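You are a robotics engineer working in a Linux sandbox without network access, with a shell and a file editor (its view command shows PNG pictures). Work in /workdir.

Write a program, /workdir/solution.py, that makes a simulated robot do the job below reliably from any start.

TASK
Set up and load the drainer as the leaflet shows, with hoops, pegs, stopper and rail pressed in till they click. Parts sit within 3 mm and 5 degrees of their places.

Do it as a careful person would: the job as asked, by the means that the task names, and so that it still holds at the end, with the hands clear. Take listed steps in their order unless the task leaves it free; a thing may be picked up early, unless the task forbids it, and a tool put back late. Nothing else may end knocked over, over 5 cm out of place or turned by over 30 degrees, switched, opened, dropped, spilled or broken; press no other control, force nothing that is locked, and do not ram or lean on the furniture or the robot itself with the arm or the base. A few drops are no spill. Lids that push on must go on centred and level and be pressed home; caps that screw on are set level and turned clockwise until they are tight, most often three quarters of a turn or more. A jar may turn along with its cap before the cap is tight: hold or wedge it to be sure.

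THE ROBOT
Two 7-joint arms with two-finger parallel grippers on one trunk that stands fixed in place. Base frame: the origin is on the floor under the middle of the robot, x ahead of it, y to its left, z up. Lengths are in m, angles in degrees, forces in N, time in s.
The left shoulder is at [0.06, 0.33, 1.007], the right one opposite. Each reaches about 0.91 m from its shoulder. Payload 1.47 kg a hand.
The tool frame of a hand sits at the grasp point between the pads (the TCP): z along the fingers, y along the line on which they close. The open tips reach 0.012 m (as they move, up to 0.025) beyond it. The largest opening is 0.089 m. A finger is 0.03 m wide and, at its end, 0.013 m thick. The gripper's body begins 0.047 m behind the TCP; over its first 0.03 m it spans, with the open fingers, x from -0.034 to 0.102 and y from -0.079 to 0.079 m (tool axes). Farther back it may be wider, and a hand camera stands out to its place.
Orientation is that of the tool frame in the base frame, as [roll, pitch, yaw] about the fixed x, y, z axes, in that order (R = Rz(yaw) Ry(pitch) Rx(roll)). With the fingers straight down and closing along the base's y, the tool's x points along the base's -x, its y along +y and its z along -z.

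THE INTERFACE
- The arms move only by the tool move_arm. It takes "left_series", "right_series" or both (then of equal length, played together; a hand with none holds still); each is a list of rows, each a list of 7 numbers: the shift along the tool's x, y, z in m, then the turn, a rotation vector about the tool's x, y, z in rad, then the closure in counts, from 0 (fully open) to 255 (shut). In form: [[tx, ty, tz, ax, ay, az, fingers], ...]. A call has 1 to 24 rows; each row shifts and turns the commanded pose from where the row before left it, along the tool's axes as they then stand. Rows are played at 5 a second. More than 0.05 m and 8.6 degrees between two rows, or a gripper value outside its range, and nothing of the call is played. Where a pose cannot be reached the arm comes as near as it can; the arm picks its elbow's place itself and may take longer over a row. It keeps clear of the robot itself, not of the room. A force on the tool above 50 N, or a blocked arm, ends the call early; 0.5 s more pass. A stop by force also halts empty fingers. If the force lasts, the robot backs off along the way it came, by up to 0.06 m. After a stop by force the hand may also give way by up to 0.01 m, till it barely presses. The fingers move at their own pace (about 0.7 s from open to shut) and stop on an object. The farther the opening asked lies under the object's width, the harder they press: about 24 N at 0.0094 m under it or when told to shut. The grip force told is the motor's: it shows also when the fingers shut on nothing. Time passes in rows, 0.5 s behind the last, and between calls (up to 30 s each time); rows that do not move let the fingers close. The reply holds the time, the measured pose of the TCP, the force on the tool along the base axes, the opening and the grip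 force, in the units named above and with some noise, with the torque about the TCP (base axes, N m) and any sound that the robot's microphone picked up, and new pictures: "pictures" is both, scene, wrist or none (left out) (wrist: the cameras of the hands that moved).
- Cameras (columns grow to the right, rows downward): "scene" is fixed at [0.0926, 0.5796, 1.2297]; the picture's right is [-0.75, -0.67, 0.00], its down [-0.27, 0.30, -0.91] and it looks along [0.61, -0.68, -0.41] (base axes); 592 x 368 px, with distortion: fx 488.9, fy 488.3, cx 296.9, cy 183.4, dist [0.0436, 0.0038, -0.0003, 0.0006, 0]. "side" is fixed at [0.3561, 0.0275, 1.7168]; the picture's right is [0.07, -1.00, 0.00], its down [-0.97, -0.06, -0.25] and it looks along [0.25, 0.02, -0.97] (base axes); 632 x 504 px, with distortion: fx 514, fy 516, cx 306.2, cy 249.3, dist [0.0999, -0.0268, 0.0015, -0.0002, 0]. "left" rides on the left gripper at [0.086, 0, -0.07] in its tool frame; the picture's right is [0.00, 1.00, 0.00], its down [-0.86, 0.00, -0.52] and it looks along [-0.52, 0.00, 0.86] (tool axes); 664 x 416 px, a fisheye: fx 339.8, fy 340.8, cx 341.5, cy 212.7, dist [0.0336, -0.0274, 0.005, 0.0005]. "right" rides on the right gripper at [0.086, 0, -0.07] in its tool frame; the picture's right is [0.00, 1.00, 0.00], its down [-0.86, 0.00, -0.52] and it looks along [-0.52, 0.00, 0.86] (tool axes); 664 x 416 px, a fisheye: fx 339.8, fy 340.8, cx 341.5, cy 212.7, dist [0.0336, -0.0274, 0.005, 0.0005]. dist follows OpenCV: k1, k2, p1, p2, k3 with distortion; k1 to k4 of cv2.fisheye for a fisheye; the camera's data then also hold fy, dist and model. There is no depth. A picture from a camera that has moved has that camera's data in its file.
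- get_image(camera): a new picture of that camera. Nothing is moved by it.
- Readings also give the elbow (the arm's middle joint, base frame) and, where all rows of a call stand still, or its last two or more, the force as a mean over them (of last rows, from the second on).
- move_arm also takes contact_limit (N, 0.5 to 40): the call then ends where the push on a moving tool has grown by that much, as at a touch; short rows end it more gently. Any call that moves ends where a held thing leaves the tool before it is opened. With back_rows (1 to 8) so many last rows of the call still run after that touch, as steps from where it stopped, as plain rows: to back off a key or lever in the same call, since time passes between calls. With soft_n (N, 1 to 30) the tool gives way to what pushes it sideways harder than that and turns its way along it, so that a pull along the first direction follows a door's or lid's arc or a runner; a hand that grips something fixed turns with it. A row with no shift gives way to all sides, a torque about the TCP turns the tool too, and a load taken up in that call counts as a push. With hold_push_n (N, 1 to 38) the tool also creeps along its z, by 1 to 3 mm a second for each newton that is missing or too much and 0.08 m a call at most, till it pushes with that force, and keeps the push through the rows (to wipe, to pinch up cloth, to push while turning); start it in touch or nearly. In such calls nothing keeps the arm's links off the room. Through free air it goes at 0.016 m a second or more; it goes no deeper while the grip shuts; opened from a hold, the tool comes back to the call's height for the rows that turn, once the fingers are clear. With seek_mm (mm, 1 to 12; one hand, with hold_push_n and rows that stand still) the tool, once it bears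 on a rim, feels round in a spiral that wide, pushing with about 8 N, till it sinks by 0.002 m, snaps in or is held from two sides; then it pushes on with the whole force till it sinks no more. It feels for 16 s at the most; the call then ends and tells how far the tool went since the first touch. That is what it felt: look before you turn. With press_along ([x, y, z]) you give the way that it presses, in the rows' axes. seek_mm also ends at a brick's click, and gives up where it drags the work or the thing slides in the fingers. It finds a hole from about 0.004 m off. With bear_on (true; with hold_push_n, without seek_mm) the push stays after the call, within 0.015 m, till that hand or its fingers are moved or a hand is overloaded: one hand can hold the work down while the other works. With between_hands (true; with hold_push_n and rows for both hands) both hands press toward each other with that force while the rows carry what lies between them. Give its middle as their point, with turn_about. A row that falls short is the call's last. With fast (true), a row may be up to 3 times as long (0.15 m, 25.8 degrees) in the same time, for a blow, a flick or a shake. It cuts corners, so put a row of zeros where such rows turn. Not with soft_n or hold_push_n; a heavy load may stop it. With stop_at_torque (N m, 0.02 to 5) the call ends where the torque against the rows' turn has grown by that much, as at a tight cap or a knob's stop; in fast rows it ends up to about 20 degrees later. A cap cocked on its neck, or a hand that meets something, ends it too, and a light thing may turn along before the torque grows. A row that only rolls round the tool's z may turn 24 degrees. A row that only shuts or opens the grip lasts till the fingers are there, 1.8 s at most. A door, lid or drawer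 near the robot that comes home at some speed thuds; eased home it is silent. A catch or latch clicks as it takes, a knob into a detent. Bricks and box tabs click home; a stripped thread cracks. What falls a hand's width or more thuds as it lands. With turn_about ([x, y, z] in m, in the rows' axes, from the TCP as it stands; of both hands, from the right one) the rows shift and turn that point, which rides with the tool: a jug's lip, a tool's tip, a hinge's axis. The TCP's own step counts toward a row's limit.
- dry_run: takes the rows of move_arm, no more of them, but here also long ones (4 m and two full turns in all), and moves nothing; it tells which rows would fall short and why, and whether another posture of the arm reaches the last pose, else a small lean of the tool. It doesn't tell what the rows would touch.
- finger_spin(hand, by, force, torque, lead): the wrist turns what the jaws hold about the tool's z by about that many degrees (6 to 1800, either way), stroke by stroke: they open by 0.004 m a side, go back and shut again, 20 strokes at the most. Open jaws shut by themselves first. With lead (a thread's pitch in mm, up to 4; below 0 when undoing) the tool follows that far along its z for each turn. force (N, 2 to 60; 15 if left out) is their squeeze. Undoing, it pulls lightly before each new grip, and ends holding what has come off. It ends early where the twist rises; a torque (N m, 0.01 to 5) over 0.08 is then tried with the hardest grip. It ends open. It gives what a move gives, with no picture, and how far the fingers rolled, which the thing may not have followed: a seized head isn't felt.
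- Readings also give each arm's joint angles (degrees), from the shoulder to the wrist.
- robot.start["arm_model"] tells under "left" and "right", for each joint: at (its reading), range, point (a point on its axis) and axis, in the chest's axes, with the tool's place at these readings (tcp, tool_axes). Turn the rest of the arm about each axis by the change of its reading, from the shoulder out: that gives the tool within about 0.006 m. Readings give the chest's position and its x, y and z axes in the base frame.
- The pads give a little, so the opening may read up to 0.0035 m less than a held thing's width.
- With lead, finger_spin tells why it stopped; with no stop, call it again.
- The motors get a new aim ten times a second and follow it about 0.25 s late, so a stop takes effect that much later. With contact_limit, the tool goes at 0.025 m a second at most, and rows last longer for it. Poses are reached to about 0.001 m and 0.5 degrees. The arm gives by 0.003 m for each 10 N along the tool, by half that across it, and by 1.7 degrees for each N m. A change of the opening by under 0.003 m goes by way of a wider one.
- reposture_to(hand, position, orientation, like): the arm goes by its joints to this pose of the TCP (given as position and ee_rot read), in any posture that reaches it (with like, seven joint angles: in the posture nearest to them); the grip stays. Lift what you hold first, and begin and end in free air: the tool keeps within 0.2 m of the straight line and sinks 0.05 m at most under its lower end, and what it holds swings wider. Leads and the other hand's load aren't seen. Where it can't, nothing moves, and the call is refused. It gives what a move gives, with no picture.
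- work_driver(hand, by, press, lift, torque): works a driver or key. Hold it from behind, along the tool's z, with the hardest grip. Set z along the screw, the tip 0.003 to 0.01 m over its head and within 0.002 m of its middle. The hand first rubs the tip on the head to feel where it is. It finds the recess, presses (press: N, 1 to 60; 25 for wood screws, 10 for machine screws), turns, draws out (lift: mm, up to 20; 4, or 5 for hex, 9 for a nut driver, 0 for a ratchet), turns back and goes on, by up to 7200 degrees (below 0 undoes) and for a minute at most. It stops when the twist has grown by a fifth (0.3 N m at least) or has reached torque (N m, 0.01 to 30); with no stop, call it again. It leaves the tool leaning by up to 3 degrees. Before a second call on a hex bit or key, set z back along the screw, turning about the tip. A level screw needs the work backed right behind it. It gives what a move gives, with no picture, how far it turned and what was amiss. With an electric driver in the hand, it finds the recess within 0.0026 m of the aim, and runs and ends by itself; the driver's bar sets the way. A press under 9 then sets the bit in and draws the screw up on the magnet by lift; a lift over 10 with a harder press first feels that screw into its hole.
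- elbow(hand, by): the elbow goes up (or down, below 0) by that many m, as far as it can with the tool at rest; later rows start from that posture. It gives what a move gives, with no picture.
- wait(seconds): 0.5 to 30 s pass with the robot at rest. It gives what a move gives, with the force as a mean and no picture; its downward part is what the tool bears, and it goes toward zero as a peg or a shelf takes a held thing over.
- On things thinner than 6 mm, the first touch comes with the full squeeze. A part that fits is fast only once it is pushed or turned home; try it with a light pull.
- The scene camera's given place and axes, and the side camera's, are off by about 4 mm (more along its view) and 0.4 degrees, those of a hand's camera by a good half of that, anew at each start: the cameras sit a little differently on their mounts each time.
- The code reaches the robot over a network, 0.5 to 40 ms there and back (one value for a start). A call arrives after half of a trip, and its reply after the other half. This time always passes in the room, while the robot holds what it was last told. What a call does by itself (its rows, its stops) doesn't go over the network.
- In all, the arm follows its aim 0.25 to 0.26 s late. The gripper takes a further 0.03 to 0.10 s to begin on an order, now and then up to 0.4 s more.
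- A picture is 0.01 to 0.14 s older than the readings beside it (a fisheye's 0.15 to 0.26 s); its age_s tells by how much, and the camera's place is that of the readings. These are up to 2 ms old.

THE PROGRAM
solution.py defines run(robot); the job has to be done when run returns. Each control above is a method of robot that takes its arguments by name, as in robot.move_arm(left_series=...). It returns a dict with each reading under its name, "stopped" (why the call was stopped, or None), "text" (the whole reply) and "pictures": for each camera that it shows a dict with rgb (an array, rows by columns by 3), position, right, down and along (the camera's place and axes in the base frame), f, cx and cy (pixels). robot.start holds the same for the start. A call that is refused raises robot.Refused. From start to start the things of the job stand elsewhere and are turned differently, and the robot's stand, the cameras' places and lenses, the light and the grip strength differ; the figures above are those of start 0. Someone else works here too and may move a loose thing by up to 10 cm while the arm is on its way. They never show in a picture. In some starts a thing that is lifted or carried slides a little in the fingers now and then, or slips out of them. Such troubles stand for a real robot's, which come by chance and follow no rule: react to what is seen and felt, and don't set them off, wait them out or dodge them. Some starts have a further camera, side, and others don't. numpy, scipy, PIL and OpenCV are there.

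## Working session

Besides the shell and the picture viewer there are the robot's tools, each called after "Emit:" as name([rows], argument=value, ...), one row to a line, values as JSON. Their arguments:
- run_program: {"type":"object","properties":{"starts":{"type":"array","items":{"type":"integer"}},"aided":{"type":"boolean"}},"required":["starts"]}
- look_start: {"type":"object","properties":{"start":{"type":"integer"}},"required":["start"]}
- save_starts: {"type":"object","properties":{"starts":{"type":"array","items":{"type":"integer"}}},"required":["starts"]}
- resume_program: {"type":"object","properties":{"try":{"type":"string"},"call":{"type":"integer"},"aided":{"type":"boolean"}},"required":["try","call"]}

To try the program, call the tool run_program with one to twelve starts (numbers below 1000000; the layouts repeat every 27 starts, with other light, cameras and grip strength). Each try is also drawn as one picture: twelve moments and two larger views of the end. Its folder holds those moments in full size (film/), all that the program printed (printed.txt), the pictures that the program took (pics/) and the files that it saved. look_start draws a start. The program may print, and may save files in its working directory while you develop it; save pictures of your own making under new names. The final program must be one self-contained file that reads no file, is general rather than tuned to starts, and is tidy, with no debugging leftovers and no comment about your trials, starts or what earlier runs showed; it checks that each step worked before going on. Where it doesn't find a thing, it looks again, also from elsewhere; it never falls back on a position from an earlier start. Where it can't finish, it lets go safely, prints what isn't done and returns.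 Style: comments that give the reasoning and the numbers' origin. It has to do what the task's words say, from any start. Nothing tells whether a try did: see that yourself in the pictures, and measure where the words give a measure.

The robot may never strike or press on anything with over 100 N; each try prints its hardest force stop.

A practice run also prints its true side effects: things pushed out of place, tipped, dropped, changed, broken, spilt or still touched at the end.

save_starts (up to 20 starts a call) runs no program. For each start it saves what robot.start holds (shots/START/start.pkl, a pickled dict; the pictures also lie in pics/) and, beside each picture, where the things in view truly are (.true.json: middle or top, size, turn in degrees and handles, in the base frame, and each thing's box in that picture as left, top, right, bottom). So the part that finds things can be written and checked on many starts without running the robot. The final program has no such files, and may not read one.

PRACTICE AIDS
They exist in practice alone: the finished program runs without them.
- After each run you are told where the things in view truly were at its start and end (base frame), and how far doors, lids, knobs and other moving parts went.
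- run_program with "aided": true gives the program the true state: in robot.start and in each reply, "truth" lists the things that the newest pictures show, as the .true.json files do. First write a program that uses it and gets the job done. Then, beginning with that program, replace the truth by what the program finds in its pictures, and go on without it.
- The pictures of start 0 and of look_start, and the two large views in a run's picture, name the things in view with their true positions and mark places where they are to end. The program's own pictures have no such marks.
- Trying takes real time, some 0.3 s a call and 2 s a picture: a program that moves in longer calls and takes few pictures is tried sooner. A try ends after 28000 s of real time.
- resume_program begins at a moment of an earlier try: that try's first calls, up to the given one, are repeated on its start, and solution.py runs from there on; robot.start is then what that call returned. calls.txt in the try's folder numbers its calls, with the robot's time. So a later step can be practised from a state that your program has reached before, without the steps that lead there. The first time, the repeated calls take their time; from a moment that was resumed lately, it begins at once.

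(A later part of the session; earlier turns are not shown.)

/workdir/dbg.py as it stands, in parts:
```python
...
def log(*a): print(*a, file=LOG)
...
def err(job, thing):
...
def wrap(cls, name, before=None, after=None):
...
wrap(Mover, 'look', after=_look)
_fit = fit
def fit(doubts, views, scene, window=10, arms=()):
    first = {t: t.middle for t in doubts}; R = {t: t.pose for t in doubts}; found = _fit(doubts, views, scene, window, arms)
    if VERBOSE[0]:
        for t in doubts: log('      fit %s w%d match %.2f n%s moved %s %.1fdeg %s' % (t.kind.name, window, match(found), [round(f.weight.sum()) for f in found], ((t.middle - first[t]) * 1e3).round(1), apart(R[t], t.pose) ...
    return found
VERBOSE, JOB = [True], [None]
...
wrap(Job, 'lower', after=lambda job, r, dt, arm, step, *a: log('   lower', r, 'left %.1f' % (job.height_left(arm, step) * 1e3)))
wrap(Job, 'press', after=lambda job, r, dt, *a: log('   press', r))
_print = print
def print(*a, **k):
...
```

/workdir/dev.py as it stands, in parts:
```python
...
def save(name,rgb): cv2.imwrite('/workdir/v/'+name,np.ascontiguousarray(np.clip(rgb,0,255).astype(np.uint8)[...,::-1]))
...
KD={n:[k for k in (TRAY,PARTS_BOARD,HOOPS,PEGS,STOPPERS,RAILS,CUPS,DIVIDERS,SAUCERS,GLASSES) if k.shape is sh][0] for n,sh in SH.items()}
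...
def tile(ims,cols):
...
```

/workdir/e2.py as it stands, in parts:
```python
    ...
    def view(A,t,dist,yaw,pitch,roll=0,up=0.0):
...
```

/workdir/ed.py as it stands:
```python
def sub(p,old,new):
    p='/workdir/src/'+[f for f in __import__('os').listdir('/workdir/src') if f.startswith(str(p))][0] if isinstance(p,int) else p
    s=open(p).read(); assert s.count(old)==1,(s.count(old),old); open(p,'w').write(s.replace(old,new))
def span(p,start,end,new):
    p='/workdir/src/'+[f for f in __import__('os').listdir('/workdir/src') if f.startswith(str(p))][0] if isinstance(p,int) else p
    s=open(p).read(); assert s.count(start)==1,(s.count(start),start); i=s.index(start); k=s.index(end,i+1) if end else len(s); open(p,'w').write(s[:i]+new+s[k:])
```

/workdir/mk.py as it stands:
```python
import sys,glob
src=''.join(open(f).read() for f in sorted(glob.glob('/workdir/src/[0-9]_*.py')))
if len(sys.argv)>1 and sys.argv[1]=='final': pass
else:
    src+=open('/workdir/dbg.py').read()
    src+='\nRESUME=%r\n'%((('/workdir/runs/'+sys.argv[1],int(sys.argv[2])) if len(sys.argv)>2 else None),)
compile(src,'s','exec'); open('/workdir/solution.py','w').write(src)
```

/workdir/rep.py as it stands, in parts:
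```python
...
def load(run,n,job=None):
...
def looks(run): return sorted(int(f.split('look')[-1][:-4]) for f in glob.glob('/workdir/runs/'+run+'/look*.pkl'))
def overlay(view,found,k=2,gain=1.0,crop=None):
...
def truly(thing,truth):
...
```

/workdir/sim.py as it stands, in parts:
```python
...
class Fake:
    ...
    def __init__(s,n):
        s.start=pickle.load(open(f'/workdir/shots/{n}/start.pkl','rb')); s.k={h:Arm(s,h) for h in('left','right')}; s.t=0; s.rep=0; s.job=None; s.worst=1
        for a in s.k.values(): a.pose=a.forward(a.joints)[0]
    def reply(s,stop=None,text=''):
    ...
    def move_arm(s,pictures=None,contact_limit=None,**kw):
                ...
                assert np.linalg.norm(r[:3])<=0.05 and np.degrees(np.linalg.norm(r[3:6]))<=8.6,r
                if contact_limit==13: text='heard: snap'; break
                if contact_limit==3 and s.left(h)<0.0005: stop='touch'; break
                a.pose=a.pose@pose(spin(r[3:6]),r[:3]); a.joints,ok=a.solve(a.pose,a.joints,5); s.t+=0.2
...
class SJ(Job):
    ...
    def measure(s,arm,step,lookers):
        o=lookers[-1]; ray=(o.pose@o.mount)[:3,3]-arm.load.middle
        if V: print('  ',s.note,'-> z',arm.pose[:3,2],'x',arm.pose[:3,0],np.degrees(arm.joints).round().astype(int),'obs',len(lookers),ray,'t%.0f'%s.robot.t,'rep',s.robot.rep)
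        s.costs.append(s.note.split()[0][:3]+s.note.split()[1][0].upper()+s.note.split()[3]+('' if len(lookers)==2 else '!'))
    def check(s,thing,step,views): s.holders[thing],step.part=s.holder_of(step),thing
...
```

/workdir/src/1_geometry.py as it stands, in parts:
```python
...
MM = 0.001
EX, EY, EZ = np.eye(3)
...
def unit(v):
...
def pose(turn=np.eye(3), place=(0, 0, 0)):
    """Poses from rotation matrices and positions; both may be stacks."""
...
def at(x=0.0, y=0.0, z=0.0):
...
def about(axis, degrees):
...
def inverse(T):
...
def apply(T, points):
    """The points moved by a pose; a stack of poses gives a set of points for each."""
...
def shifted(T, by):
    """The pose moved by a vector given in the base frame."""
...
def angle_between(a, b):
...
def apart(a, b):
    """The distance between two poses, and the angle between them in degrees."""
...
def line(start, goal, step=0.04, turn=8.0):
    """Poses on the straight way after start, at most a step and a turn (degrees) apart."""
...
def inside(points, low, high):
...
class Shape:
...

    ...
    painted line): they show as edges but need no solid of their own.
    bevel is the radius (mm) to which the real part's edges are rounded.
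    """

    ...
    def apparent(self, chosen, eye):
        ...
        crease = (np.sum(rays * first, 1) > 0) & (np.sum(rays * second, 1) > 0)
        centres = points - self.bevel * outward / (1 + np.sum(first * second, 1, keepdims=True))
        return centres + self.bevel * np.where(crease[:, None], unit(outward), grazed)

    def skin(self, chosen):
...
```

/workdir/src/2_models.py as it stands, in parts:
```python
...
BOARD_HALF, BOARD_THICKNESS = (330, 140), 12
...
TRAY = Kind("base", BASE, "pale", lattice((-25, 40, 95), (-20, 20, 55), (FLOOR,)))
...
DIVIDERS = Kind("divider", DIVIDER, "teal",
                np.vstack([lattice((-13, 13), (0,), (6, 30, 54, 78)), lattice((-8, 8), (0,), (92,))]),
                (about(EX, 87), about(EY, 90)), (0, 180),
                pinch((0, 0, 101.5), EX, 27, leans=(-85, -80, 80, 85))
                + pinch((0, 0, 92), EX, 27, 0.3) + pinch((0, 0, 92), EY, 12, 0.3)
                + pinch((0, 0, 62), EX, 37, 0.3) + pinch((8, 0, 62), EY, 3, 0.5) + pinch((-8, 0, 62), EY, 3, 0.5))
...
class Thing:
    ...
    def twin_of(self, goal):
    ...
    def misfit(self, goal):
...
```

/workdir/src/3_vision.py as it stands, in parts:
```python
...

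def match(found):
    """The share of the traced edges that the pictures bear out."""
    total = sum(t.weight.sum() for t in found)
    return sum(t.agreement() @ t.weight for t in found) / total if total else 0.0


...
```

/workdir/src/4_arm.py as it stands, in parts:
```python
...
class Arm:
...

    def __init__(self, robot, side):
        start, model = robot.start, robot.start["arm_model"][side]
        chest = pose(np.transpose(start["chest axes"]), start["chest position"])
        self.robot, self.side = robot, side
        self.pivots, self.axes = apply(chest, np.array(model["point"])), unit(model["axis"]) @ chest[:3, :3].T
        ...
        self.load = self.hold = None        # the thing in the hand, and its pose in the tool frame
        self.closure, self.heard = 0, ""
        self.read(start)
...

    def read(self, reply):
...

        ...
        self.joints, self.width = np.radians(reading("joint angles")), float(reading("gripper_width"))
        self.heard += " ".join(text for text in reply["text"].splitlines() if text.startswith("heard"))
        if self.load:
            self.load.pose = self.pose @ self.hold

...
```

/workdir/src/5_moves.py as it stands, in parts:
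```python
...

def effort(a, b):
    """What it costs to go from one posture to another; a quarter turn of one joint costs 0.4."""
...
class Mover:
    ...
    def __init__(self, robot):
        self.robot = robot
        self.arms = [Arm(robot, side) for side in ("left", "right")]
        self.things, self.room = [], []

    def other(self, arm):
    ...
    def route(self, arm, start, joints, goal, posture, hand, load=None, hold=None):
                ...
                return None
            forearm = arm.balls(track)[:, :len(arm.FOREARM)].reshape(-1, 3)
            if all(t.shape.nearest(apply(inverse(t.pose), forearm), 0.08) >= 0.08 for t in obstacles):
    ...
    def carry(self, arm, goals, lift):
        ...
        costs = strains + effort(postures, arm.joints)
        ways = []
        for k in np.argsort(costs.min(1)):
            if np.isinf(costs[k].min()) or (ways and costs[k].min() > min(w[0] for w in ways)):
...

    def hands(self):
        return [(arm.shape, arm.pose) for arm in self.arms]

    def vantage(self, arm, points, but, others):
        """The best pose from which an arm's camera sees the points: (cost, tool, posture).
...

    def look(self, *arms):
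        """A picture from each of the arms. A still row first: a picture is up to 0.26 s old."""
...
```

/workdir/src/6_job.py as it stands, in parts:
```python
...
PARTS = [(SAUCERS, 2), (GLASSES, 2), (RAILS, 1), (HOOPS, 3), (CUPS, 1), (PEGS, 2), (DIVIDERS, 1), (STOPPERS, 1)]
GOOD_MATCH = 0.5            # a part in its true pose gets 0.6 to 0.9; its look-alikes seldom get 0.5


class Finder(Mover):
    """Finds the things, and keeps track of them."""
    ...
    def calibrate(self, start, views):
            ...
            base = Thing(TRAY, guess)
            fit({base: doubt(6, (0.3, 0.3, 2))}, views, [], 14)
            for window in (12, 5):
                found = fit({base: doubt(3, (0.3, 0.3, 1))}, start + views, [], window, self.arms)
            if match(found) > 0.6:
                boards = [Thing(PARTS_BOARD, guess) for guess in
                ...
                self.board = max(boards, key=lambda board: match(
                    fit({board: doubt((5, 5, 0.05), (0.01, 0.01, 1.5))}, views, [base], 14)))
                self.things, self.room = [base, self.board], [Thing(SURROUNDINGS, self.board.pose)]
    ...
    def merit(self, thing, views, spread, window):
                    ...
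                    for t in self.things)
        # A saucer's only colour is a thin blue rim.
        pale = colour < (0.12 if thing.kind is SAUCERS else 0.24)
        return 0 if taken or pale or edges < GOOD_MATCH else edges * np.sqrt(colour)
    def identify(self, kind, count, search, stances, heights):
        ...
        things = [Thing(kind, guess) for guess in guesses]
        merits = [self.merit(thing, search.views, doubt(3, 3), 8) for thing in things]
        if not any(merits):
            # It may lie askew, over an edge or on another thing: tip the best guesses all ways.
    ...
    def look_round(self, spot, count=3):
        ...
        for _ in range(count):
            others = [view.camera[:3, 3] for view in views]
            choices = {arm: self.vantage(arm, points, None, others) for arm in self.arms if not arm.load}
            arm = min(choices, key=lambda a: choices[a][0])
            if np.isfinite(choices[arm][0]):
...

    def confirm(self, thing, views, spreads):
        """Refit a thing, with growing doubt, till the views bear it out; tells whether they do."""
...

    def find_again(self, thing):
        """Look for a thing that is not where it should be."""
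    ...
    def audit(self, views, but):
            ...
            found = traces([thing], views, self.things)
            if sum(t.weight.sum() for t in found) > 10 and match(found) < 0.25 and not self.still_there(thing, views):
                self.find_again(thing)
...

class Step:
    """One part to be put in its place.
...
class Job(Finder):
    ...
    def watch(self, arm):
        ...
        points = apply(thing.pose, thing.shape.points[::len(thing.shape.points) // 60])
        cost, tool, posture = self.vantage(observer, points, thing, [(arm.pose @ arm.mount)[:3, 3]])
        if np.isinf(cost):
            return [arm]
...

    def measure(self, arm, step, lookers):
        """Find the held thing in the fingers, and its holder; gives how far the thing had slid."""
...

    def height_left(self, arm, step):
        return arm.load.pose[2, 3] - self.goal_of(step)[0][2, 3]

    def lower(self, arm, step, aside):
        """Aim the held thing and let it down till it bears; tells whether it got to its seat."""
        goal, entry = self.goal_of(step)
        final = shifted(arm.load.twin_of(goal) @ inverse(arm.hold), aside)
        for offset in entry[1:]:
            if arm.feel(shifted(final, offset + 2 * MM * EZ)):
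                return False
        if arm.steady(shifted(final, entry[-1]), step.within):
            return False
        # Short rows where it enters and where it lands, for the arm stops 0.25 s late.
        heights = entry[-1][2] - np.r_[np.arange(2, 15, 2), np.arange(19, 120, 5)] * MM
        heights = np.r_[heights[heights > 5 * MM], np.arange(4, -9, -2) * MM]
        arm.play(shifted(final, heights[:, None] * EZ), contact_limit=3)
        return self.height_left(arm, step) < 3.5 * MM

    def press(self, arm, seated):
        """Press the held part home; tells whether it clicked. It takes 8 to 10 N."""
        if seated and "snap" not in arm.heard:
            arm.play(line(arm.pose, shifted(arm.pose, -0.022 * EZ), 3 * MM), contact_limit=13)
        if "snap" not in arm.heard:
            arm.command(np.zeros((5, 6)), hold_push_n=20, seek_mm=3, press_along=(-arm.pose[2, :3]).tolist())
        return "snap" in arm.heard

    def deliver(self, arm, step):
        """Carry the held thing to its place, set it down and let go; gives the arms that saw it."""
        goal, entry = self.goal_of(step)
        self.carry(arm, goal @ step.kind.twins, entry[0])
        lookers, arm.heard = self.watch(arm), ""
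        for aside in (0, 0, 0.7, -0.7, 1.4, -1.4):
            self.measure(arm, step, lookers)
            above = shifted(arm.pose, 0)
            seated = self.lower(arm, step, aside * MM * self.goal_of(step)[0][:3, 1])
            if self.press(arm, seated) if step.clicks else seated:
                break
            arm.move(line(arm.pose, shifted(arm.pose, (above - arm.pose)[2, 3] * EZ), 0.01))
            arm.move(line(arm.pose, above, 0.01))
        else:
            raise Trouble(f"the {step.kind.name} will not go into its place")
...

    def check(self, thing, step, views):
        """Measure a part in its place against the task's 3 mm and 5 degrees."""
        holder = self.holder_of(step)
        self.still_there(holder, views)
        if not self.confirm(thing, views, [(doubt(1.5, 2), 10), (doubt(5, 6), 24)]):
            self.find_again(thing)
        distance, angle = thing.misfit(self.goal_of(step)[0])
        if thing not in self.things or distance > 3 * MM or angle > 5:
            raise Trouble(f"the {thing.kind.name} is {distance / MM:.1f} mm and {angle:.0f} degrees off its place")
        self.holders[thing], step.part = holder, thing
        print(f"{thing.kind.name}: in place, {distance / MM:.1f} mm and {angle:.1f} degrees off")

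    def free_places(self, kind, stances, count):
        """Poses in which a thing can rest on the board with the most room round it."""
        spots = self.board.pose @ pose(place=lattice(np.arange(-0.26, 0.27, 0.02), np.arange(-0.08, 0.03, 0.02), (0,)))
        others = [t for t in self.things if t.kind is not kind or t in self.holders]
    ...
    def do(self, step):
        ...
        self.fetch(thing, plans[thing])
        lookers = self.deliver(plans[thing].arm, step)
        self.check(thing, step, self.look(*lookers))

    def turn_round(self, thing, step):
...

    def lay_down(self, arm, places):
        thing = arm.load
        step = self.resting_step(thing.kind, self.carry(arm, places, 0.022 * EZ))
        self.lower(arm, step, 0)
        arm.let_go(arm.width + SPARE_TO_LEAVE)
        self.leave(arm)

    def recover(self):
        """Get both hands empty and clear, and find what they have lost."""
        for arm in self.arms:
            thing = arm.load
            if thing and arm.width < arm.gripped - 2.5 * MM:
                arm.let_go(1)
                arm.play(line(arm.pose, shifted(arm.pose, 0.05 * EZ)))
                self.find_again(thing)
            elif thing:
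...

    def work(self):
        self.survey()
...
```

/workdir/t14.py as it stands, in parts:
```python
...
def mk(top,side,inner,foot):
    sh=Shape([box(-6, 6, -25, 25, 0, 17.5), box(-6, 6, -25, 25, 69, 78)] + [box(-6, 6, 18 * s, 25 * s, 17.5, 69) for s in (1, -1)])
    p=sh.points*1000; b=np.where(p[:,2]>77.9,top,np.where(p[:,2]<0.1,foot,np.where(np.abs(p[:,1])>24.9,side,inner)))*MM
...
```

```bash
cd /workdir; export OMP_NUM_THREADS=1 OPENBLAS_NUM_THREADS=1; cat > p2.py <<'E'
from ed import *
sub(1,"bevel is the radius (mm) to which the real part's edges are rounded.","bevel is the radius (mm) to which the edges of its outer box are rounded.")
sub(1,'''        centres = points - self.bevel * outward / (1 + np.sum(first * second, 1, keepdims=True))
        return centres + self.bevel * np.where(crease[:, None], unit(outward), grazed)
''','''        outer = np.sum(np.isclose(points, self.low) | np.isclose(points, self.high), 1, keepdims=True) > 1
        return points + outer * self.bevel * (np.where(crease[:, None], unit(outward), grazed) - outward)
''')
sub(2,'''17.5, 69) for s in (1, -1)])''','''17.5, 69) for s in (1, -1)], bevel=2)''')

# ---- finder
sub(6,'''            fit({base: doubt(6, (0.3, 0.3, 2))}, views, [], 14)
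            for window in (12, 5):
                found = fit({base: doubt(3, (0.3, 0.3, 1))}, start + views, [], window, self.arms)
''','''            fit({base: doubt(6, (LEVEL, LEVEL, 2))}, views, [], 14)
            for window in (12, 5):
                found = fit({base: doubt(3, (LEVEL, LEVEL, 1))}, start + views, [], window, self.arms)
''')
sub(6,"(0.01, 0.01, 1.5))}, views, [base], 14)))","(LEVEL, LEVEL, 1.5))}, views, [base], 14)))")
sub(6,'''seldom get 0.5
''','''seldom get 0.5
SURE_MATCH = 0.8
LEVEL = 0.01                # the doubt in the tilt of what lies flat on the table
''')
sub(6,'''        # A saucer's only colour is a thin blue rim.
''','''        slab = np.array([*BOARD_HALF, 100]) * MM
        taken |= inside(apply(inverse(self.board.pose) @ thing.pose, thing.shape.corners),
                        4 * MM - slab, slab * (1, 1, 0) - 4 * MM).any()
        # A saucer's only colour is a thin blue rim.
''')
sub(6,'''        merits = [self.merit(thing, search.views, doubt(3, 3), 8) for thing in things]
''','''        merits = [self.merit(thing, search.views, doubt((3, 3, 1), (1, 1, 3)), 8) for thing in things]
''')
span(6,"    def confirm(self","    def find_again",'''    def confirm(self, thing, views, guesses):
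        """Refit a thing from each guess (pose, doubt, window); tells whether the views bear one out.

        The likeliest guess comes first. A bolder one can always be bent to fit
        a little better, so it has to win by a clear margin.
        """
        first, best, needed = thing.pose, None, GOOD_MATCH
        for thing.pose, spread, window in guesses:
            expected = length(traces([thing], views, self.things))
            found = fit({thing: spread}, views, self.things, window)
            if match(found) > needed and length(found) > 0.6 * expected:
                best, needed = thing.pose, match(found) + 0.04
            if needed > SURE_MATCH + 0.04:
                break
        thing.pose = first
        if best is not None:
            self.put(thing, best)
        return best is not None

    def still_there(self, thing, views):
        """Whether a thing rests about where it is thought to."""
        if thing.kind is TRAY:
            spreads = doubt((1.5, 1.5, 0.1), (LEVEL, LEVEL, 1)), doubt((6, 6, 0.1), (LEVEL, LEVEL, 4))
        else:
            spreads = doubt((1, 1, 0.4), (0.5, 0.5, 1.5)), doubt((5, 5, 1.5), (3, 3, 6))
        return self.confirm(thing, views, [(thing.pose, spreads[0], 8), (thing.pose, spreads[1], 24)])

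''')
sub(6,"sum(t.weight.sum() for t in found) > 10","length(found) > 10")
sub(3,'''def match(found):
    """The share of the traced edges that the pictures bear out."""
    total = sum(t.weight.sum() for t in found)
    return sum(t.agreement() @ t.weight for t in found) / total if total else 0.0
''','''def length(found):
    """How much edge is traced, in readings."""
    return sum(t.weight.sum() for t in found)


def match(found):
    """The share of the traced edges that the pictures bear out."""
    return sum(t.agreement() @ t.weight for t in found) / length(found) if found else 0.0
''')
span(6,"    def measure(self","    def height_left",'''    def find_in_hand(self, arm, views):
        """The pads fix a thing along the line on which they close, but it can slide and turn between them."""
        thing, axes = arm.load, arm.pose[:3, :3]
        pads = arm.pose @ at(z=0.015)
        lever = thing.middle - pads[:3, 3]
        near, far = (doubt((shift, 0.7, shift), (turn / 3, turn, turn / 3), axes, lever)
                     for shift, turn in ((0.8, 0.8), (3, 4)))
        slid = [shifted(pads @ about(EY, turn) @ inverse(pads) @ thing.pose, -drop * MM * EZ)
                for drop, turn in ((0, 0), (7, 0), (0, 9), (0, -9), (14, 0), (4, 20), (4, -20))]
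        if not self.confirm(thing, views, [(thing.pose, near, 6)] + [(place, far, 18) for place in slid]):
            raise Trouble(f"the {thing.kind.name} cannot be made out in the hand")
        arm.hold = inverse(arm.pose) @ thing.pose

    def measure(self, arm, step, lookers):
        """Find the held thing in the fingers, and its holder."""
        holder, views = self.holder_of(step), self.look(*lookers)
        self.find_in_hand(arm, views)
        if holder is not self.board and not self.still_there(holder, views):
            raise Trouble(f"the {holder.kind.name} is not where it had been")

''')
E
python3 p2.py; cat > t15.py <<'E'
from rep import *
for run in sys.argv[1:]:
  for n in looks(run):
    j,V,tr=load(run,n)
    A=[a for a in j.arms if a.load]
    if not A: continue
    a=A[0]; th=a.load; T=truly(th,tr); e0=(th.middle-T.middle)*1e3 if T else 0
    t0=time.time()
    try: j.find_in_hand(a,V); ok=''
    except Trouble: ok='FAIL'
    F=traces([th],V,j.things)
    print(run,n,th.kind.name,'before',e0,'after',(th.middle-T.middle)*1e3 if T else 0,'tilt %.1f/%s'%(angle_between(th.pose[:3,2],EZ),T.t.get('tilt',0) if T else 0),'m %.2f'%match(F),[round(f.weight.sum()) for f in F],ok,'%.1fs'%(time.time()-t0))
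E
timeout 550 python3 t15.py 012_start0 012_start1 012_start3 012_start5
```

```text
012_start0 35 hoop before [-0.42 -0.11  0.7 ] after [ 0.14  0.24 -0.19] tilt 0.3/0 m 0.82 [17]  0.1s
012_start0 54 hoop before [-0.8   0.14 -5.12] after [-0.72  0.52 -2.79] tilt 0.9/1 m 0.82 [20]  0.1s
012_start0 75 hoop before [-1.44  0.04 -4.33] after [-0.22  0.21 -1.1 ] tilt 0.3/1 m 0.83 [17]  0.3s
012_start1 34 hoop before [ 2.42 -0.75 -0.09] after [ 1.67 -1.08  1.45] tilt 1.8/2 m 0.78 [20]  1.0s
012_start1 59 hoop before [ 0.06 -1.39  0.  ] after [-0.58 -0.24 -0.28] tilt 1.8/2 m 0.77 [69, 19]  1.4s
012_start1 77 hoop before [0.31 1.01 6.22] after [-0.12  0.7  -0.39] tilt 0.4/1 m 0.78 [62, 17]  1.5s
012_start1 85 hoop before [0.06 0.34 3.26] after [-0.01  0.04 -0.31] tilt 0.8/1 m 0.80 [62, 17]  1.7s
012_start1 92 hoop before [-0.71  0.62  5.  ] after [-0.76  0.3   0.14] tilt 1.0/1 m 0.80 [62, 17]  1.5s
012_start1 100 hoop before [-0.43 -0.22  3.55] after [-0.48 -0.07 -0.49] tilt 1.4/2 m 0.80 [63, 17]  0.6s
012_start1 112 hoop before [-0.76  1.28  3.43] after [-0.78  0.49 -0.13] tilt 3.3/4 m 0.78 [64, 17]  1.3s
012_start1 124 hoop before [ 0.   -0.23  3.14] after [-0.09 -0.47  0.13] tilt 3.5/4 m 0.77 [65, 17]  1.4s
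012_start1 146 hoop before [ 0.2  -4.95  9.33] after [-0.22  0.21 -0.1 ] tilt 1.3/1 m 0.77 [61, 16]  1.5s
012_start1 171 peg before [-0.24 -0.43 -1.34] after [-0.45 -0.77 -1.47] tilt 1.2/0 m 0.71 [11, 2]  0.7s
012_start1 191 peg before [-0.04  0.02  0.63] after [ 0.01  0.06 -0.32] tilt 1.3/1 m 0.70 [11, 3]  0.9s
012_start1 218 stopper before [-4.51 -3.52 -9.57] after [-5.15 -4.29 -7.  ] tilt 3.0/1 m 0.65 [12, 1]  0.9s
012_start1 227 stopper before [-5.08 -3.63 -6.17] after [-5.01 -3.7  -6.11] tilt 2.8/1 m 0.65 [12, 1]  0.7s
012_start1 236 stopper before [-5.53 -3.07 -6.29] after [-5.55 -3.07 -6.23] tilt 3.2/1 m 0.60 [12, 1]  0.7s
012_start1 245 stopper before [-5.21 -3.41 -6.61] after [-1.19 -1.26 -2.6 ] tilt 6.4/1 m 0.63 [13, 2]  0.9s
012_start1 256 stopper before [-5.27 -3.28 -6.29] after [-1.18 -1.11 -2.26] tilt 6.4/1 m 0.66 [13, 1]  0.8s
012_start1 267 stopper before [-5.77 -4.06 -6.71] after [-5.85 -4.17 -6.76] tilt 3.2/1 m 0.66 [12, 1]  0.7s
012_start3 34 hoop before [0.3  1.04 0.1 ] after [3.61 0.59 0.33] tilt 3.5/1 m 0.80 [20]  0.2s
012_start3 58 hoop before [-1.32  0.42 -2.59] after [-0.61  0.58 -1.49] tilt 1.6/2 m 0.80 [19, 10]  1.0s
012_start3 88 hoop before [ 0.67 -0.31 -0.48] after [ 0.65 -0.42  0.1 ] tilt 0.8/1 m 0.76 [51, 25]  1.4s
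012_start3 116 hoop before [ 0.53 -0.21 -0.89] after [ 0.69 -0.11 -0.43] tilt 0.5/1 m 0.75 [51, 19]  1.6s
012_start3 137 hoop before [ 0.34  0.46 -2.89] after [ 0.63  0.13 -0.71] tilt 0.6/1 m 0.77 [51, 19]  1.6s
012_start3 159 peg before [ 0.26  0.11 -0.95] after [ 0.08  0.3  -0.9 ] tilt 0.5/1 m 0.81 [10]  0.1s
012_start3 180 peg before [0.11 0.62 0.04] after [0.93 0.46 0.45] tilt 2.8/0 m 0.80 [10]  0.7s
012_start3 207 stopper before [ 1.06 -0.65 -0.27] after [ 0.28 -1.48 -0.67] tilt 4.3/1 m 0.62 [12, 5]  0.9s
012_start3 227 rail before [0.51 0.49 0.52] after [0.01 0.2  0.48] tilt 1.1/1 m 0.75 [48, 34]  2.1s
012_start3 237 rail before [ 8.22 -0.3  -4.45] after [12.8  -2.5  -3.66] tilt 2.0/9 m 0.70 [57, 33]  2.2s
012_start3 249 rail before [ 5.08 -1.99 -2.94] after [ 6.91 -1.76 -2.99] tilt 1.4/1 m 0.64 [39, 34]  2.0s
012_start3 257 rail before [  9.01  -1.75 -10.32] after [10.51 -2.09 -3.42] tilt 3.4/5 m 0.70 [42, 33]  1.7s
012_start3 266 rail before [ 6.08 -2.22 -4.09] after [ 7.38 -2.01 -3.51] tilt 1.8/0 m 0.63 [40, 32]  2.3s
012_start3 278 rail before [ 4.98 -2.15 -5.73] after [ 4.57 -0.75 -2.38] tilt 1.7/3 m 0.74 [57, 32]  1.5s
012_start3 303 rail before [20.32 -0.5  -5.86] after [  7.34  -1.   -11.56] tilt 15.3/0 m 0.79 [24]  0.7s
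012_start3 316 rail before [ 26.62  -0.59 -12.34] after [ 26.9   -0.66 -27.29] tilt 3.9/8 m 0.75 [46]  0.7s
012_start3 325 rail before [ 29.14  -0.47 -18.25] after [ 28.98  -0.37 -18.04] tilt 3.7/9 m 0.64 [40]  1.1s
012_start3 337 rail before [ 31.42  -1.26 -21.85] after [ 31.37  -1.16 -20.97] tilt 5.4/11 m 0.58 [35]  1.1s
012_start3 350 rail before [ 33.74  -1.26 -25.53] after [ 35.41  -1.54 -24.11] tilt 4.1/14 m 0.65 [55]  0.9s
012_start3 360 rail before [ 35.66  -2.01 -38.51] after [ 35.21  -1.29 -30.85] tilt 5.2/27 m 0.66 [42]  0.7s
012_start5 34 hoop before [ 0.96 -0.08 -0.01] after [ 0.34 -0.59 -0.72] tilt 1.2/1 m 0.84 [19]  0.2s
012_start5 54 hoop before [-0.58  0.18 -4.61] after [-1.28 -0.7  -3.58] tilt 0.2/2 m 0.80 [19]  0.5s
012_start5 77 hoop before [-0.48  0.36 -4.3 ] after [-1.28 -0.38 -3.01] tilt 0.6/1 m 0.78 [19]  0.5s
012_start5 84 hoop before [-1.59 -0.58 -3.96] after [-1.21 -0.51 -2.85] tilt 0.4/1 m 0.82 [19]  0.1s
```

```bash
cd /workdir; export OMP_NUM_THREADS=1 OPENBLAS_NUM_THREADS=1; cat > t16.py <<'E'
from rep import *
ims=[]
run=sys.argv[1]
for n in map(int,sys.argv[2:]):
    j,V,tr=load(run,n); a=[a for a in j.arms if a.load][0]; th=a.load
    print([t for t in tr if t['name']==[k for k,v in KD.items() if v is th.kind][0]]); print(a.pose)
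    try: j.find_in_hand(a,V)
    except Trouble: pass
    F=traces([th],V,j.things)
    for v in V: ims.append(overlay(v,F,2,1.0,(th.middle,150)))
save('a.png',tile(ims,2))
E
python3 t16.py 012_start3 237 249
```

```text
[{'name': 'steel rail', 'centre': [0.71, -0.071, 0.853], 'size': [0.012, 0.1, 0.12], 'yaw': -90.0, 'tilt': 9, 'foot_top_z': [0.786, 0.92]}]
[[ 0.99  0.    0.16  0.72]
 [ 0.   -1.    0.   -0.07]
 [ 0.16 -0.   -0.99  0.91]
 [ 0.    0.    0.    1.  ]]
[{'name': 'steel rail', 'centre': [0.716, -0.072, 0.854], 'size': [0.012, 0.1, 0.12], 'yaw': -90.0, 'tilt': 1, 'foot_top_z': [0.794, 0.915]}]
[[ 0.99  0.    0.16  0.72]
 [ 0.   -1.    0.   -0.07]
 [ 0.16 -0.   -0.99  0.91]
 [ 0.    0.    0.    1.  ]]
```

View /workdir/v/a.png

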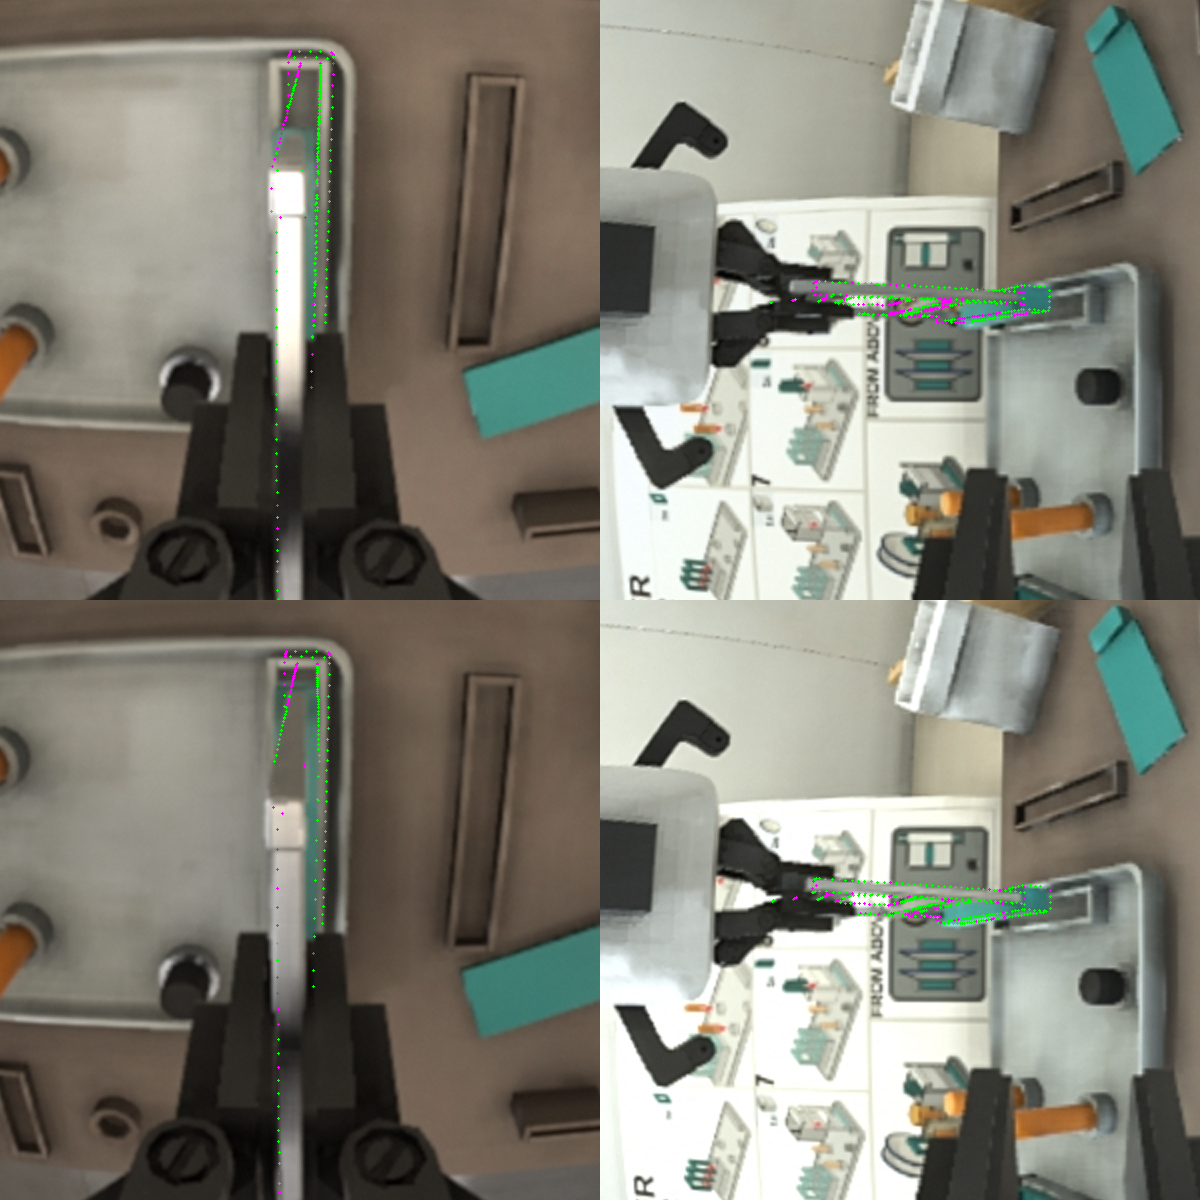

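```bash
cd /workdir; export OMP_NUM_THREADS=1 OPENBLAS_NUM_THREADS=1; cat > p3.py <<'E'
from ed import *
span(5,"    def vantage(self","    def look(self",'''    def vantage(self, arm, points, but, dislike):
        """The best pose from which an arm's camera sees the points: (cost, tool, posture).

        dislike gives a cost for each direction in which the camera may stand.
        """
        target = points.mean(0)
        ways = [(about(EZ, heading) @ about(EY, slope))[:3, 2]
                for heading in range(0, 360, 20) for slope in (20, 40, 55, 70)]
        eyes = target + np.concatenate([np.array(ways) * distance for distance in (0.24, 0.30, 0.38)])
        tools = aimed(eyes[:, None], target, np.arange(0, 360, 45)).reshape(-1, 4, 4) @ inverse(arm.mount)
        tools = tools[tools[:, 2, 2] < -0.3]
        postures, strains = arm.postures(tools)
        costs = 0.5 * strains + effort(postures, arm.joints) + 0.4      # 0.4: for moving at all
        postures = np.vstack([arm.joints, postures[np.arange(len(tools)), costs.argmin(1)]])
        tools, costs = np.concatenate([[arm.pose], tools]), np.r_[0, costs.min(1)]
        rays = (tools @ arm.mount)[:, :3, 3] - target
        costs += (np.linalg.norm(rays, axis=1) / 0.27) ** 2 + dislike(unit(rays))
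        partner = self.other(arm)
        blockers = [(t.shape, t.pose) for t in self.things if t is not but]
        best = (np.inf, None, None)
        for i in np.argsort(costs):
            if costs[i] >= best[0]:
                break
            if partner.load and arm.distance_to(partner, postures[i]) < 0.025:
                continue
            if gaps(arm.shape, tools[i:i + 1], self.obstacles(), 0.03)[0] < 0.03:
                continue
            sight = Sight(arm, tools[i], [(arm.shape, tools[i]), (partner.shape, partner.pose)])
            total = costs[i] + 7 * (1 - sight.shows(points, blockers).mean())
            if total < best[0]:
                best = (total, tools[i], postures[i])
        return best

''')
sub(5,'''            forearm = arm.balls(track)''','''            if self.other(arm).load and arm.distance_to(self.other(arm), track) < 0:
                continue
            forearm = arm.balls(track)''')
sub(5,'''def effort(a, b):''','''def unlike(views, target):
    """A dislike of the directions from which a target has been seen: one view tells little of depth."""
    seen = unit(np.array([view.camera[:3, 3] for view in views]).reshape(-1, 3) - target)
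    return lambda rays: 3 * np.sum((rays @ seen.T) ** 4, 1)


def effort(a, b):''')
sub(6,'''            others = [view.camera[:3, 3] for view in views]
            choices = {arm: self.vantage(arm, points, None, others) for arm in self.arms if not arm.load}
''','''            choices = {arm: self.vantage(arm, points, None, unlike(views, spot)) for arm in self.arms if not arm.load}
''')
sub(6,'''        first, best, needed = thing.pose, None, GOOD_MATCH
''','''        first, best, needed = thing.pose, None, 0
''')
sub(6,'''            if match(found) > needed and length(found) > 0.6 * expected:
                best, needed = thing.pose, match(found) + 0.04
            if needed > SURE_MATCH + 0.04:
                break
''','''            score = match(found) + 0.2 * tint(thing, views, self.things)
            if match(found) > GOOD_MATCH and length(found) > 0.6 * expected and score > needed:
                best, needed = thing.pose, score + 0.04
                if match(found) > SURE_MATCH:
                    break
''')
sub(6,'''        cost, tool, posture = self.vantage(observer, points, thing, [(arm.pose @ arm.mount)[:3, 3]])
''','''        # A slide or a turn between the pads shows best from along the line on which they close.
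        cost, tool, posture = self.vantage(observer, points, thing, lambda rays: 4 * (1 - np.abs(rays @ arm.pose[:3, 1])))
''')
span(6,"    def height_left(self","    def check(self",'''    def height_left(self, arm, step):
        return arm.load.pose[2, 3] - self.goal_of(step)[0][2, 3]

    def lower(self, arm, step, aside):
        """Aim the held thing and let it down till it bears; tells whether it got to its seat."""
        goal, entry = self.goal_of(step)
        final = shifted(arm.load.twin_of(goal) @ inverse(arm.hold), aside * goal[:3, 1])
        for offset in entry[1:]:
            if arm.feel(shifted(final, offset + 2 * MM * EZ)):
                return False
        if arm.steady(shifted(final, entry[-1]), step.within):
            return False
        # Short rows where it enters and where it lands, for the arm stops 0.25 s late.
        top = entry[-1][2] / MM
        heights = top - np.r_[np.arange(1, 9, 1.2), np.arange(12, 120, 5)]
        heights = np.r_[heights[heights > 5], np.arange(4, -7, -1.5)] * MM
        arm.play(shifted(arm.aim, (heights[:, None] - top * MM) * EZ), contact_limit=2.5)
        if step.clicks and self.height_left(arm, step) > SEATED:
            # It stands on the socket's rim. A harder push than this would turn it between the pads.
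            arm.command(np.zeros((5, 6)), hold_push_n=4, seek_mm=3, press_along=(-arm.pose[2, :3]).tolist())
        return self.height_left(arm, step) < SEATED

    def press(self, arm):
        """Press the held part home; tells whether it clicked. It takes 8 to 10 N, and slips at 20."""
        for force in (10, 6):
            if not self.clicked():
                arm.play(line(arm.aim, shifted(arm.aim, -0.015 * EZ), 2 * MM), contact_limit=force)
        return self.clicked()

    def clicked(self):
        """Whether the last sound was the snap of a part going home, not the pop of one coming out."""
        return self.heard.rfind("snap") > self.heard.rfind("pop")

    def set_down(self, arm, step):
        """Set the held thing down in the place over which it is; gives the arms that saw it."""
        lookers, self.heard = self.watch(arm), ""
        for aside in (0, 0, 0.7, -0.7, 1.4, -1.4):
            self.measure(arm, step, lookers)
            above = arm.pose
            if self.lower(arm, step, aside * MM) and (not step.clicks or self.press(arm)):
                break
            arm.move(line(arm.aim, shifted(arm.aim, (above - arm.aim)[2, 3] * EZ), 0.01))
            arm.move(line(arm.aim, above, 0.01))
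        else:
            raise Trouble(f"the {step.kind.name} will not go into its place")
        arm.let_go(arm.width + SPARE_TO_LEAVE)
        self.leave(arm)
        return lookers

''')
span(6,"    def check(self","    def free_places",'''    def check(self, thing, step, views):
        """Measure a part in its place against the task's 3 mm and 5 degrees."""
        holder = self.holder_of(step)
        self.still_there(holder, views)
        goal = thing.twin_of(self.goal_of(step)[0])
        near = doubt(0.4, 0.4) if step.clicks else doubt((1.5, 1.5, 0.7), 1.5)
        if not self.confirm(thing, views, [(goal, near, 8), (thing.pose, doubt(3, 3), 16), (goal, doubt(6, 6), 24)]):
            self.find_again(thing)
        distance, angle = thing.misfit(self.goal_of(step)[0])
        if thing not in self.things or distance > 3 * MM or angle > 5:
            raise Trouble(f"the {thing.kind.name} is {distance / MM:.1f} mm and {angle:.0f} degrees off its place")
        self.holders[thing], step.part = holder, thing
        print(f"{thing.kind.name}: in place, {distance / MM:.1f} mm and {angle:.1f} degrees off")

''')
sub(6,'''        lookers = self.deliver(plans[thing].arm, step)
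        self.check(thing, step, self.look(*lookers))
''','''        arm = plans[thing].arm
        self.carry(arm, self.goal_of(step)[0] @ step.kind.twins, entry[0])
        lookers = self.set_down(arm, step)
        if step.clicks and not self.clicked():
            raise Trouble(f"the {thing.kind.name} has come unclicked")
        self.check(thing, step, self.look(*lookers))
''')
span(6,"    def lay_down(self","    def work(self",'''    def lay_down(self, arm, places):
        self.set_down(arm, self.resting_step(arm.load.kind, self.carry(arm, places, 0.022 * EZ)))

    def recover(self):
        """Get both hands empty and clear, and find what they have lost."""
        for arm in self.arms:
            thing = arm.load
            if thing and arm.has_lost_it():
                arm.let_go(1)
                arm.play(line(arm.pose, shifted(arm.pose, 0.05 * EZ)))
                self.find_again(thing)
            elif thing:
                self.lay_down(arm, self.free_places(thing.kind, thing.kind.stances[:2], 3))

''')
sub(6,'''class Step:''','''SEATED = 4 * MM     # nearer its seat than this, a part is in; on a rim it is 8 mm or more above


class Step:''')
sub(4,'''    def __init__(self, robot, side):''','''    def __init__(self, robot, side, listen):''')
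sub(4,"self.robot, self.side = robot, side","self.robot, self.side, self.listen = robot, side, listen")
sub(4,'''self.closure, self.heard = 0, ""''',"self.closure = 0")
sub(4,'''        self.heard += " ".join(text for text in reply["text"].splitlines() if text.startswith("heard"))
''','''        self.listen(reply)
''')
sub(5,'''        self.robot = robot
        self.arms = [Arm(robot, side) for side in ("left", "right")]
        self.things, self.room = [], []
''','''        self.robot, self.heard = robot, ""
        self.arms = [Arm(robot, side, self.listen) for side in ("left", "right")]
        self.things, self.room = [], []

    def listen(self, reply):
        self.heard += " ".join(text for text in reply["text"].splitlines() if text.startswith("heard"))
''')
sub('sim.py',"Arm(s,h)","Arm(s,h,lambda r:0)")
sub('sim.py',"contact_limit==13","contact_limit==10")
sub('sim.py',"contact_limit==3 and","contact_limit==2.5 and")
sub('sim.py',"'obs',len(lookers),ray,","'obs',len(lookers),ray,'%.2f'%abs(unit(ray)@arm.pose[:3,1]),")
E
python3 p3.py; timeout 500 python3 -u sim.py 0
```

```text
   hoop left cost 0.1 w12+12 tool z[ 0.17 -0.   -0.98] x[0.98 0.   0.17] q[ 33  26   1 107 -10  39  41] -> z [ 0.17 -0.   -0.98] x [0.98 0.   0.17] [21 39 -1 80 -4 52 23] obs 2 [-0.05 -0.28  0.1 ] 0.92 t82 rep 5
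   hoop left cost 0.7 w50+12 tool z[ 0.   -0.17 -0.98] x[ 0.   -0.98  0.17] q[  6  27  21 109   0  42 -65] -> z [-0.   -0.17 -0.98] x [ 0.   -0.98  0.17] [  8  49  18  65  -4  64 -69] obs 2 [-0.27 -0.1   0.1 ] 0.88 t120 rep 7
   hoop left cost 0.9 w50+12 tool z[-0.   -0.17 -0.98] x[ 0.   -0.98  0.17] q[  1  24  21 113   1  41 -70] -> z [-0.   -0.17 -0.98] x [ 0.   -0.98  0.17] [ 11  52  19  59  -6  66 -66] obs 2 [-0.27 -0.1   0.1 ] 0.88 t157 rep 9
   peg left cost 0.2 w14+12 tool z[ 0.17 -0.3  -0.94] x[ 0.47 -0.81  0.34] q[ 23  35  16 104  -2  24 -23] -> z [ 0.3  -0.17 -0.94] x [ 0.81 -0.47  0.34] [25 51  3 68 -2 41 -3] obs 2 [-0.06 -0.35  0.13] 0.88 t190 rep 10
   peg left cost 0.1 w14+12 tool z[ 0.15 -0.09 -0.98] x[ 0.85 -0.49  0.17] q[ 34  32   3 102  -5  36  10] -> z [ 0.15 -0.09 -0.98] x [ 0.85 -0.49  0.17] [27 44  3 76 -2 50  1] obs 2 [-0.22 -0.18  0.1 ] 0.88 t213 rep 10
   stopper right cost 0.6 w18+12 tool z[ 0. -0. -1.] x[0.5  0.87 0.  ] q[ -1  28   2 110  -2  42 -58] -> z [ 0.  0. -1.] x [-0.  1.  0.] [ 15  42  12  81  -9  57 -62] obs 2 [0.05 0.31 0.22] 0.14 t247 rep 10
   rail right cost 0.0 w5+12 tool z[ 0.17 -0.   -0.98] x[0.98 0.   0.17] q[17 36 -5 86  1 49 12] -> z [ 0.17 -0.   -0.98] x [0.98 0.   0.17] [22 39 -5 74  0 57 18] obs 2 [-0.01  0.35  0.17] 0.90 t269 rep 10
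   cup right cost 1.0 w57+12 tool z[-0.05  0.17 -0.98] x[-0.29  0.94  0.17] q[  -9   47   16   71   -2   66 -104] -> z [ 0.17 -0.   -0.98] x [0.98 0.   0.17] [24 42 -3 69 -2 59 22] obs 2 [-0.01  0.31  0.15] 0.90 t295 rep 10
divider: there is no way to carry the divider
   divider right cost 4.8 w27+12 tool z[-0.05  0.11 -0.99] x[ 0.42 -0.9  -0.12] q[ 21  35 -10 101  17  47  65] -> z [-0.06  0.11 -0.99] x [ 0.5  -0.86 -0.12] [ 19  30 -10 104  16  49  60] obs 2 [0.04 0.19 0.14] 0.53 t319 rep 10
   divider right cost 6.3 w27+12 tool z[-0.06  0.11 -0.99] x[-0.5   0.86  0.12] q[  -5   33   17  105   -3   45 -108] -> z [ 0.98  0.   -0.17] x [-0.17  0.   -0.98] [  15   18   12  114 -137   41  -34] obs 2 [0.05 0.28 0.11] 0.92 t354 rep 10
   saucer left cost 0.1 w5+12 tool z[ 0.25  0.29 -0.93] x[0.97 0.   0.26] q[ 21  35  -4  87 -24  51  35] -> z [ 0.25  0.3  -0.92] x [0.97 0.   0.26] [ 30  38  -1  66 -23  73  37] obs 2 [ 0.06 -0.35  0.13] 0.80 t396 rep 11
   saucer left cost 0.3 w5+12 tool z[ 0.25  0.29 -0.93] x[0.97 0.   0.26] q[ 16  32  -5  93 -24  47  30] -> z [ 0.48  0.3  -0.83] x [0.87 0.   0.5 ] [ 35  29  -3  85 -36  56  56] obs 2 [ 0.06 -0.32  0.13] 0.80 t420 rep 11
   glass right cost 1.3 w49+12 tool z[ 0.    0.34 -0.94] x[0.   0.94 0.34] q[ 44  49  -5  71  25  49 -63] -> z [ 0.17  0.3  -0.94] x [0.47 0.81 0.34] [ 29  48 -13  60  26  59 -50] obs 2 [-0.26  0.1   0.11] 0.92 t458 rep 12
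   glass right cost 0.4 w49+12 tool z[ 0.35  0.35 -0.87] x[0.61 0.61 0.5 ] q[49 55  1 69 -8 26 11] -> z [ 0.48  0.13 -0.87] x [0.84 0.22 0.5 ] [ 37  27 -10 103  -8  22  21] obs 2 [-0.14  0.24  0.11] 0.90 t506 rep 14
0 done 13 t 526 rep 14 cpu 90 arms 0.025 hooL0.1 hooL0.7 hooL0.9 pegL0.2 pegL0.1 stoR0.6 raiR0.0 cupR1.0 divR4.8 divR6.3 sauL0.1 sauL0.3 glaR1.3 glaR0.4
```

```bash
cd /workdir; export OMP_NUM_THREADS=1 OPENBLAS_NUM_THREADS=1; cat > t17.py <<'E'
from t8 import *
j=assembled(0,8); st=j.steps[8]; th=j.all_of(DIVIDERS)[0]; goal,entry=j.goal_of(st); k=DIVIDERS
for a in j.arms: j.park(a)
g=j.plan(th,goal@k.twins,entry[0]); print(g.cost,g.width,g.arm.side,np.degrees(g.posture))
j.fetch(th,g); arm=g.arm; print(j.note)
finals=goal@k.twins@inverse(arm.hold); P,S=arm.postures(finals); print(S, S+effort(P,arm.joints)); print(np.degrees(P))
for i in range(2):
    print(j.clearance(finals[i],arm.width,SPARE_TO_LEAVE,th))
    for s in range(4):
        if np.isfinite(S[i,s]): print(i,s,bool(j.carriage(arm,arm.pose,arm.joints,th,arm.hold,arm.width,(goal@k.twins)[i],P[i,s],entry[0])))
E
timeout 500 python3 -u t17.py
```

```text
4.794426757599305 0.027 right [11.67 28.01 -0.2  98.78  8.41 55.15 71.58]
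divider right cost 4.8 w27+12 tool z[-0.05  0.11 -0.99] x[ 0.42 -0.9  -0.12] q[ 22  35 -11 101  18  48  65]
[[ inf  inf  inf  inf]
 [0.18 1.92  inf 0.23]] [[ inf  inf  inf  inf]
 [1.08 3.64  inf 1.18]]
[[[   0.      0.      0.      0.      0.      0.      0.  ]
  [   0.      0.      0.      0.      0.      0.      0.  ]
  [   0.      0.      0.      0.      0.      0.      0.  ]
  [   0.      0.      0.      0.      0.      0.      0.  ]]

 [[  38.09   49.81   -5.61  109.46   38.51  -60.67   -9.5 ]
  [  27.9    29.05   -0.83  114.51 -143.18   48.5   159.16]
  [  91.     89.17  -79.84  101.22 -179.21   10.09  -91.43]
  [  32.59   49.81    1.26  108.72   37.71  -62.99  -13.93]]]
-0.02248004891929367
0.002278011276316119
1 0 False
1 1 True
1 3 False
```

```bash
cd /workdir; export OMP_NUM_THREADS=1 OPENBLAS_NUM_THREADS=1; cat > p4.py <<'E'
from ed import *
span(5,"        ways = []\n","    def hands(self",'''        least, choice = np.inf, None
        for k, seed in zip(*np.unravel_index(np.argsort(costs, None), costs.shape)):
            if costs[k, seed] >= least:
                break
            gap = self.clearance(finals[k], arm.width, SPARE_TO_LEAVE, arm.load)
            total = costs[k, seed] + 1.5 * (1 - gap / (8 * MM)) ** 2
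            way = gap > 0 and total < least and self.carriage(arm, arm.pose, arm.joints, arm.load, arm.hold,
                                                              arm.width, goals[k], postures[k, seed], lift)
            if way:
                least, choice = total, (goals[k], way)
        if not choice:
            raise Trouble(f"there is no way to carry the {arm.load.kind.name}")
        self.follow_route(arm, *choice[1])
        return choice[0]

''')
sub('dbg.py',"wrap(Job, 'press'","wrap(Job, 'watch', after=lambda job, r, dt, arm: log('   watch', len(r), (r[-1].pose @ r[-1].mount)[:3, 3] - arm.load.middle, 'cpu %.1f' % dt))\nwrap(Job, 'press'")
sub('dbg.py',"_fit = fit\n","""def _conf(job, r, dt, thing, views, guesses):
    if views and job.robot.n > 0 and thing in job.things:
        F = traces([thing], views, job.things)
        log('      %s %s match %.2f tint %.2f n%s moved %s %.1fdeg %s cpu %.1f' % ('fit' if r else 'NOFIT', thing.kind.name, match(F), tint(thing, views, job.things), [round(f.weight.sum()) for f in F], ((thing.middle - apply(guesses[0][0], thing.shape.middle)) * 1e3).round(1), apart(guesses[0][0], thing.pose)[1], err(job, thing), dt))
wrap(Finder, 'confirm', after=_conf)
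_fit = fit
""")
sub('dbg.py',"    if VERBOSE[0]:\n","    if arms:\n")
E
python3 p4.py; python3 mk.py
```

```text
(no output)
```

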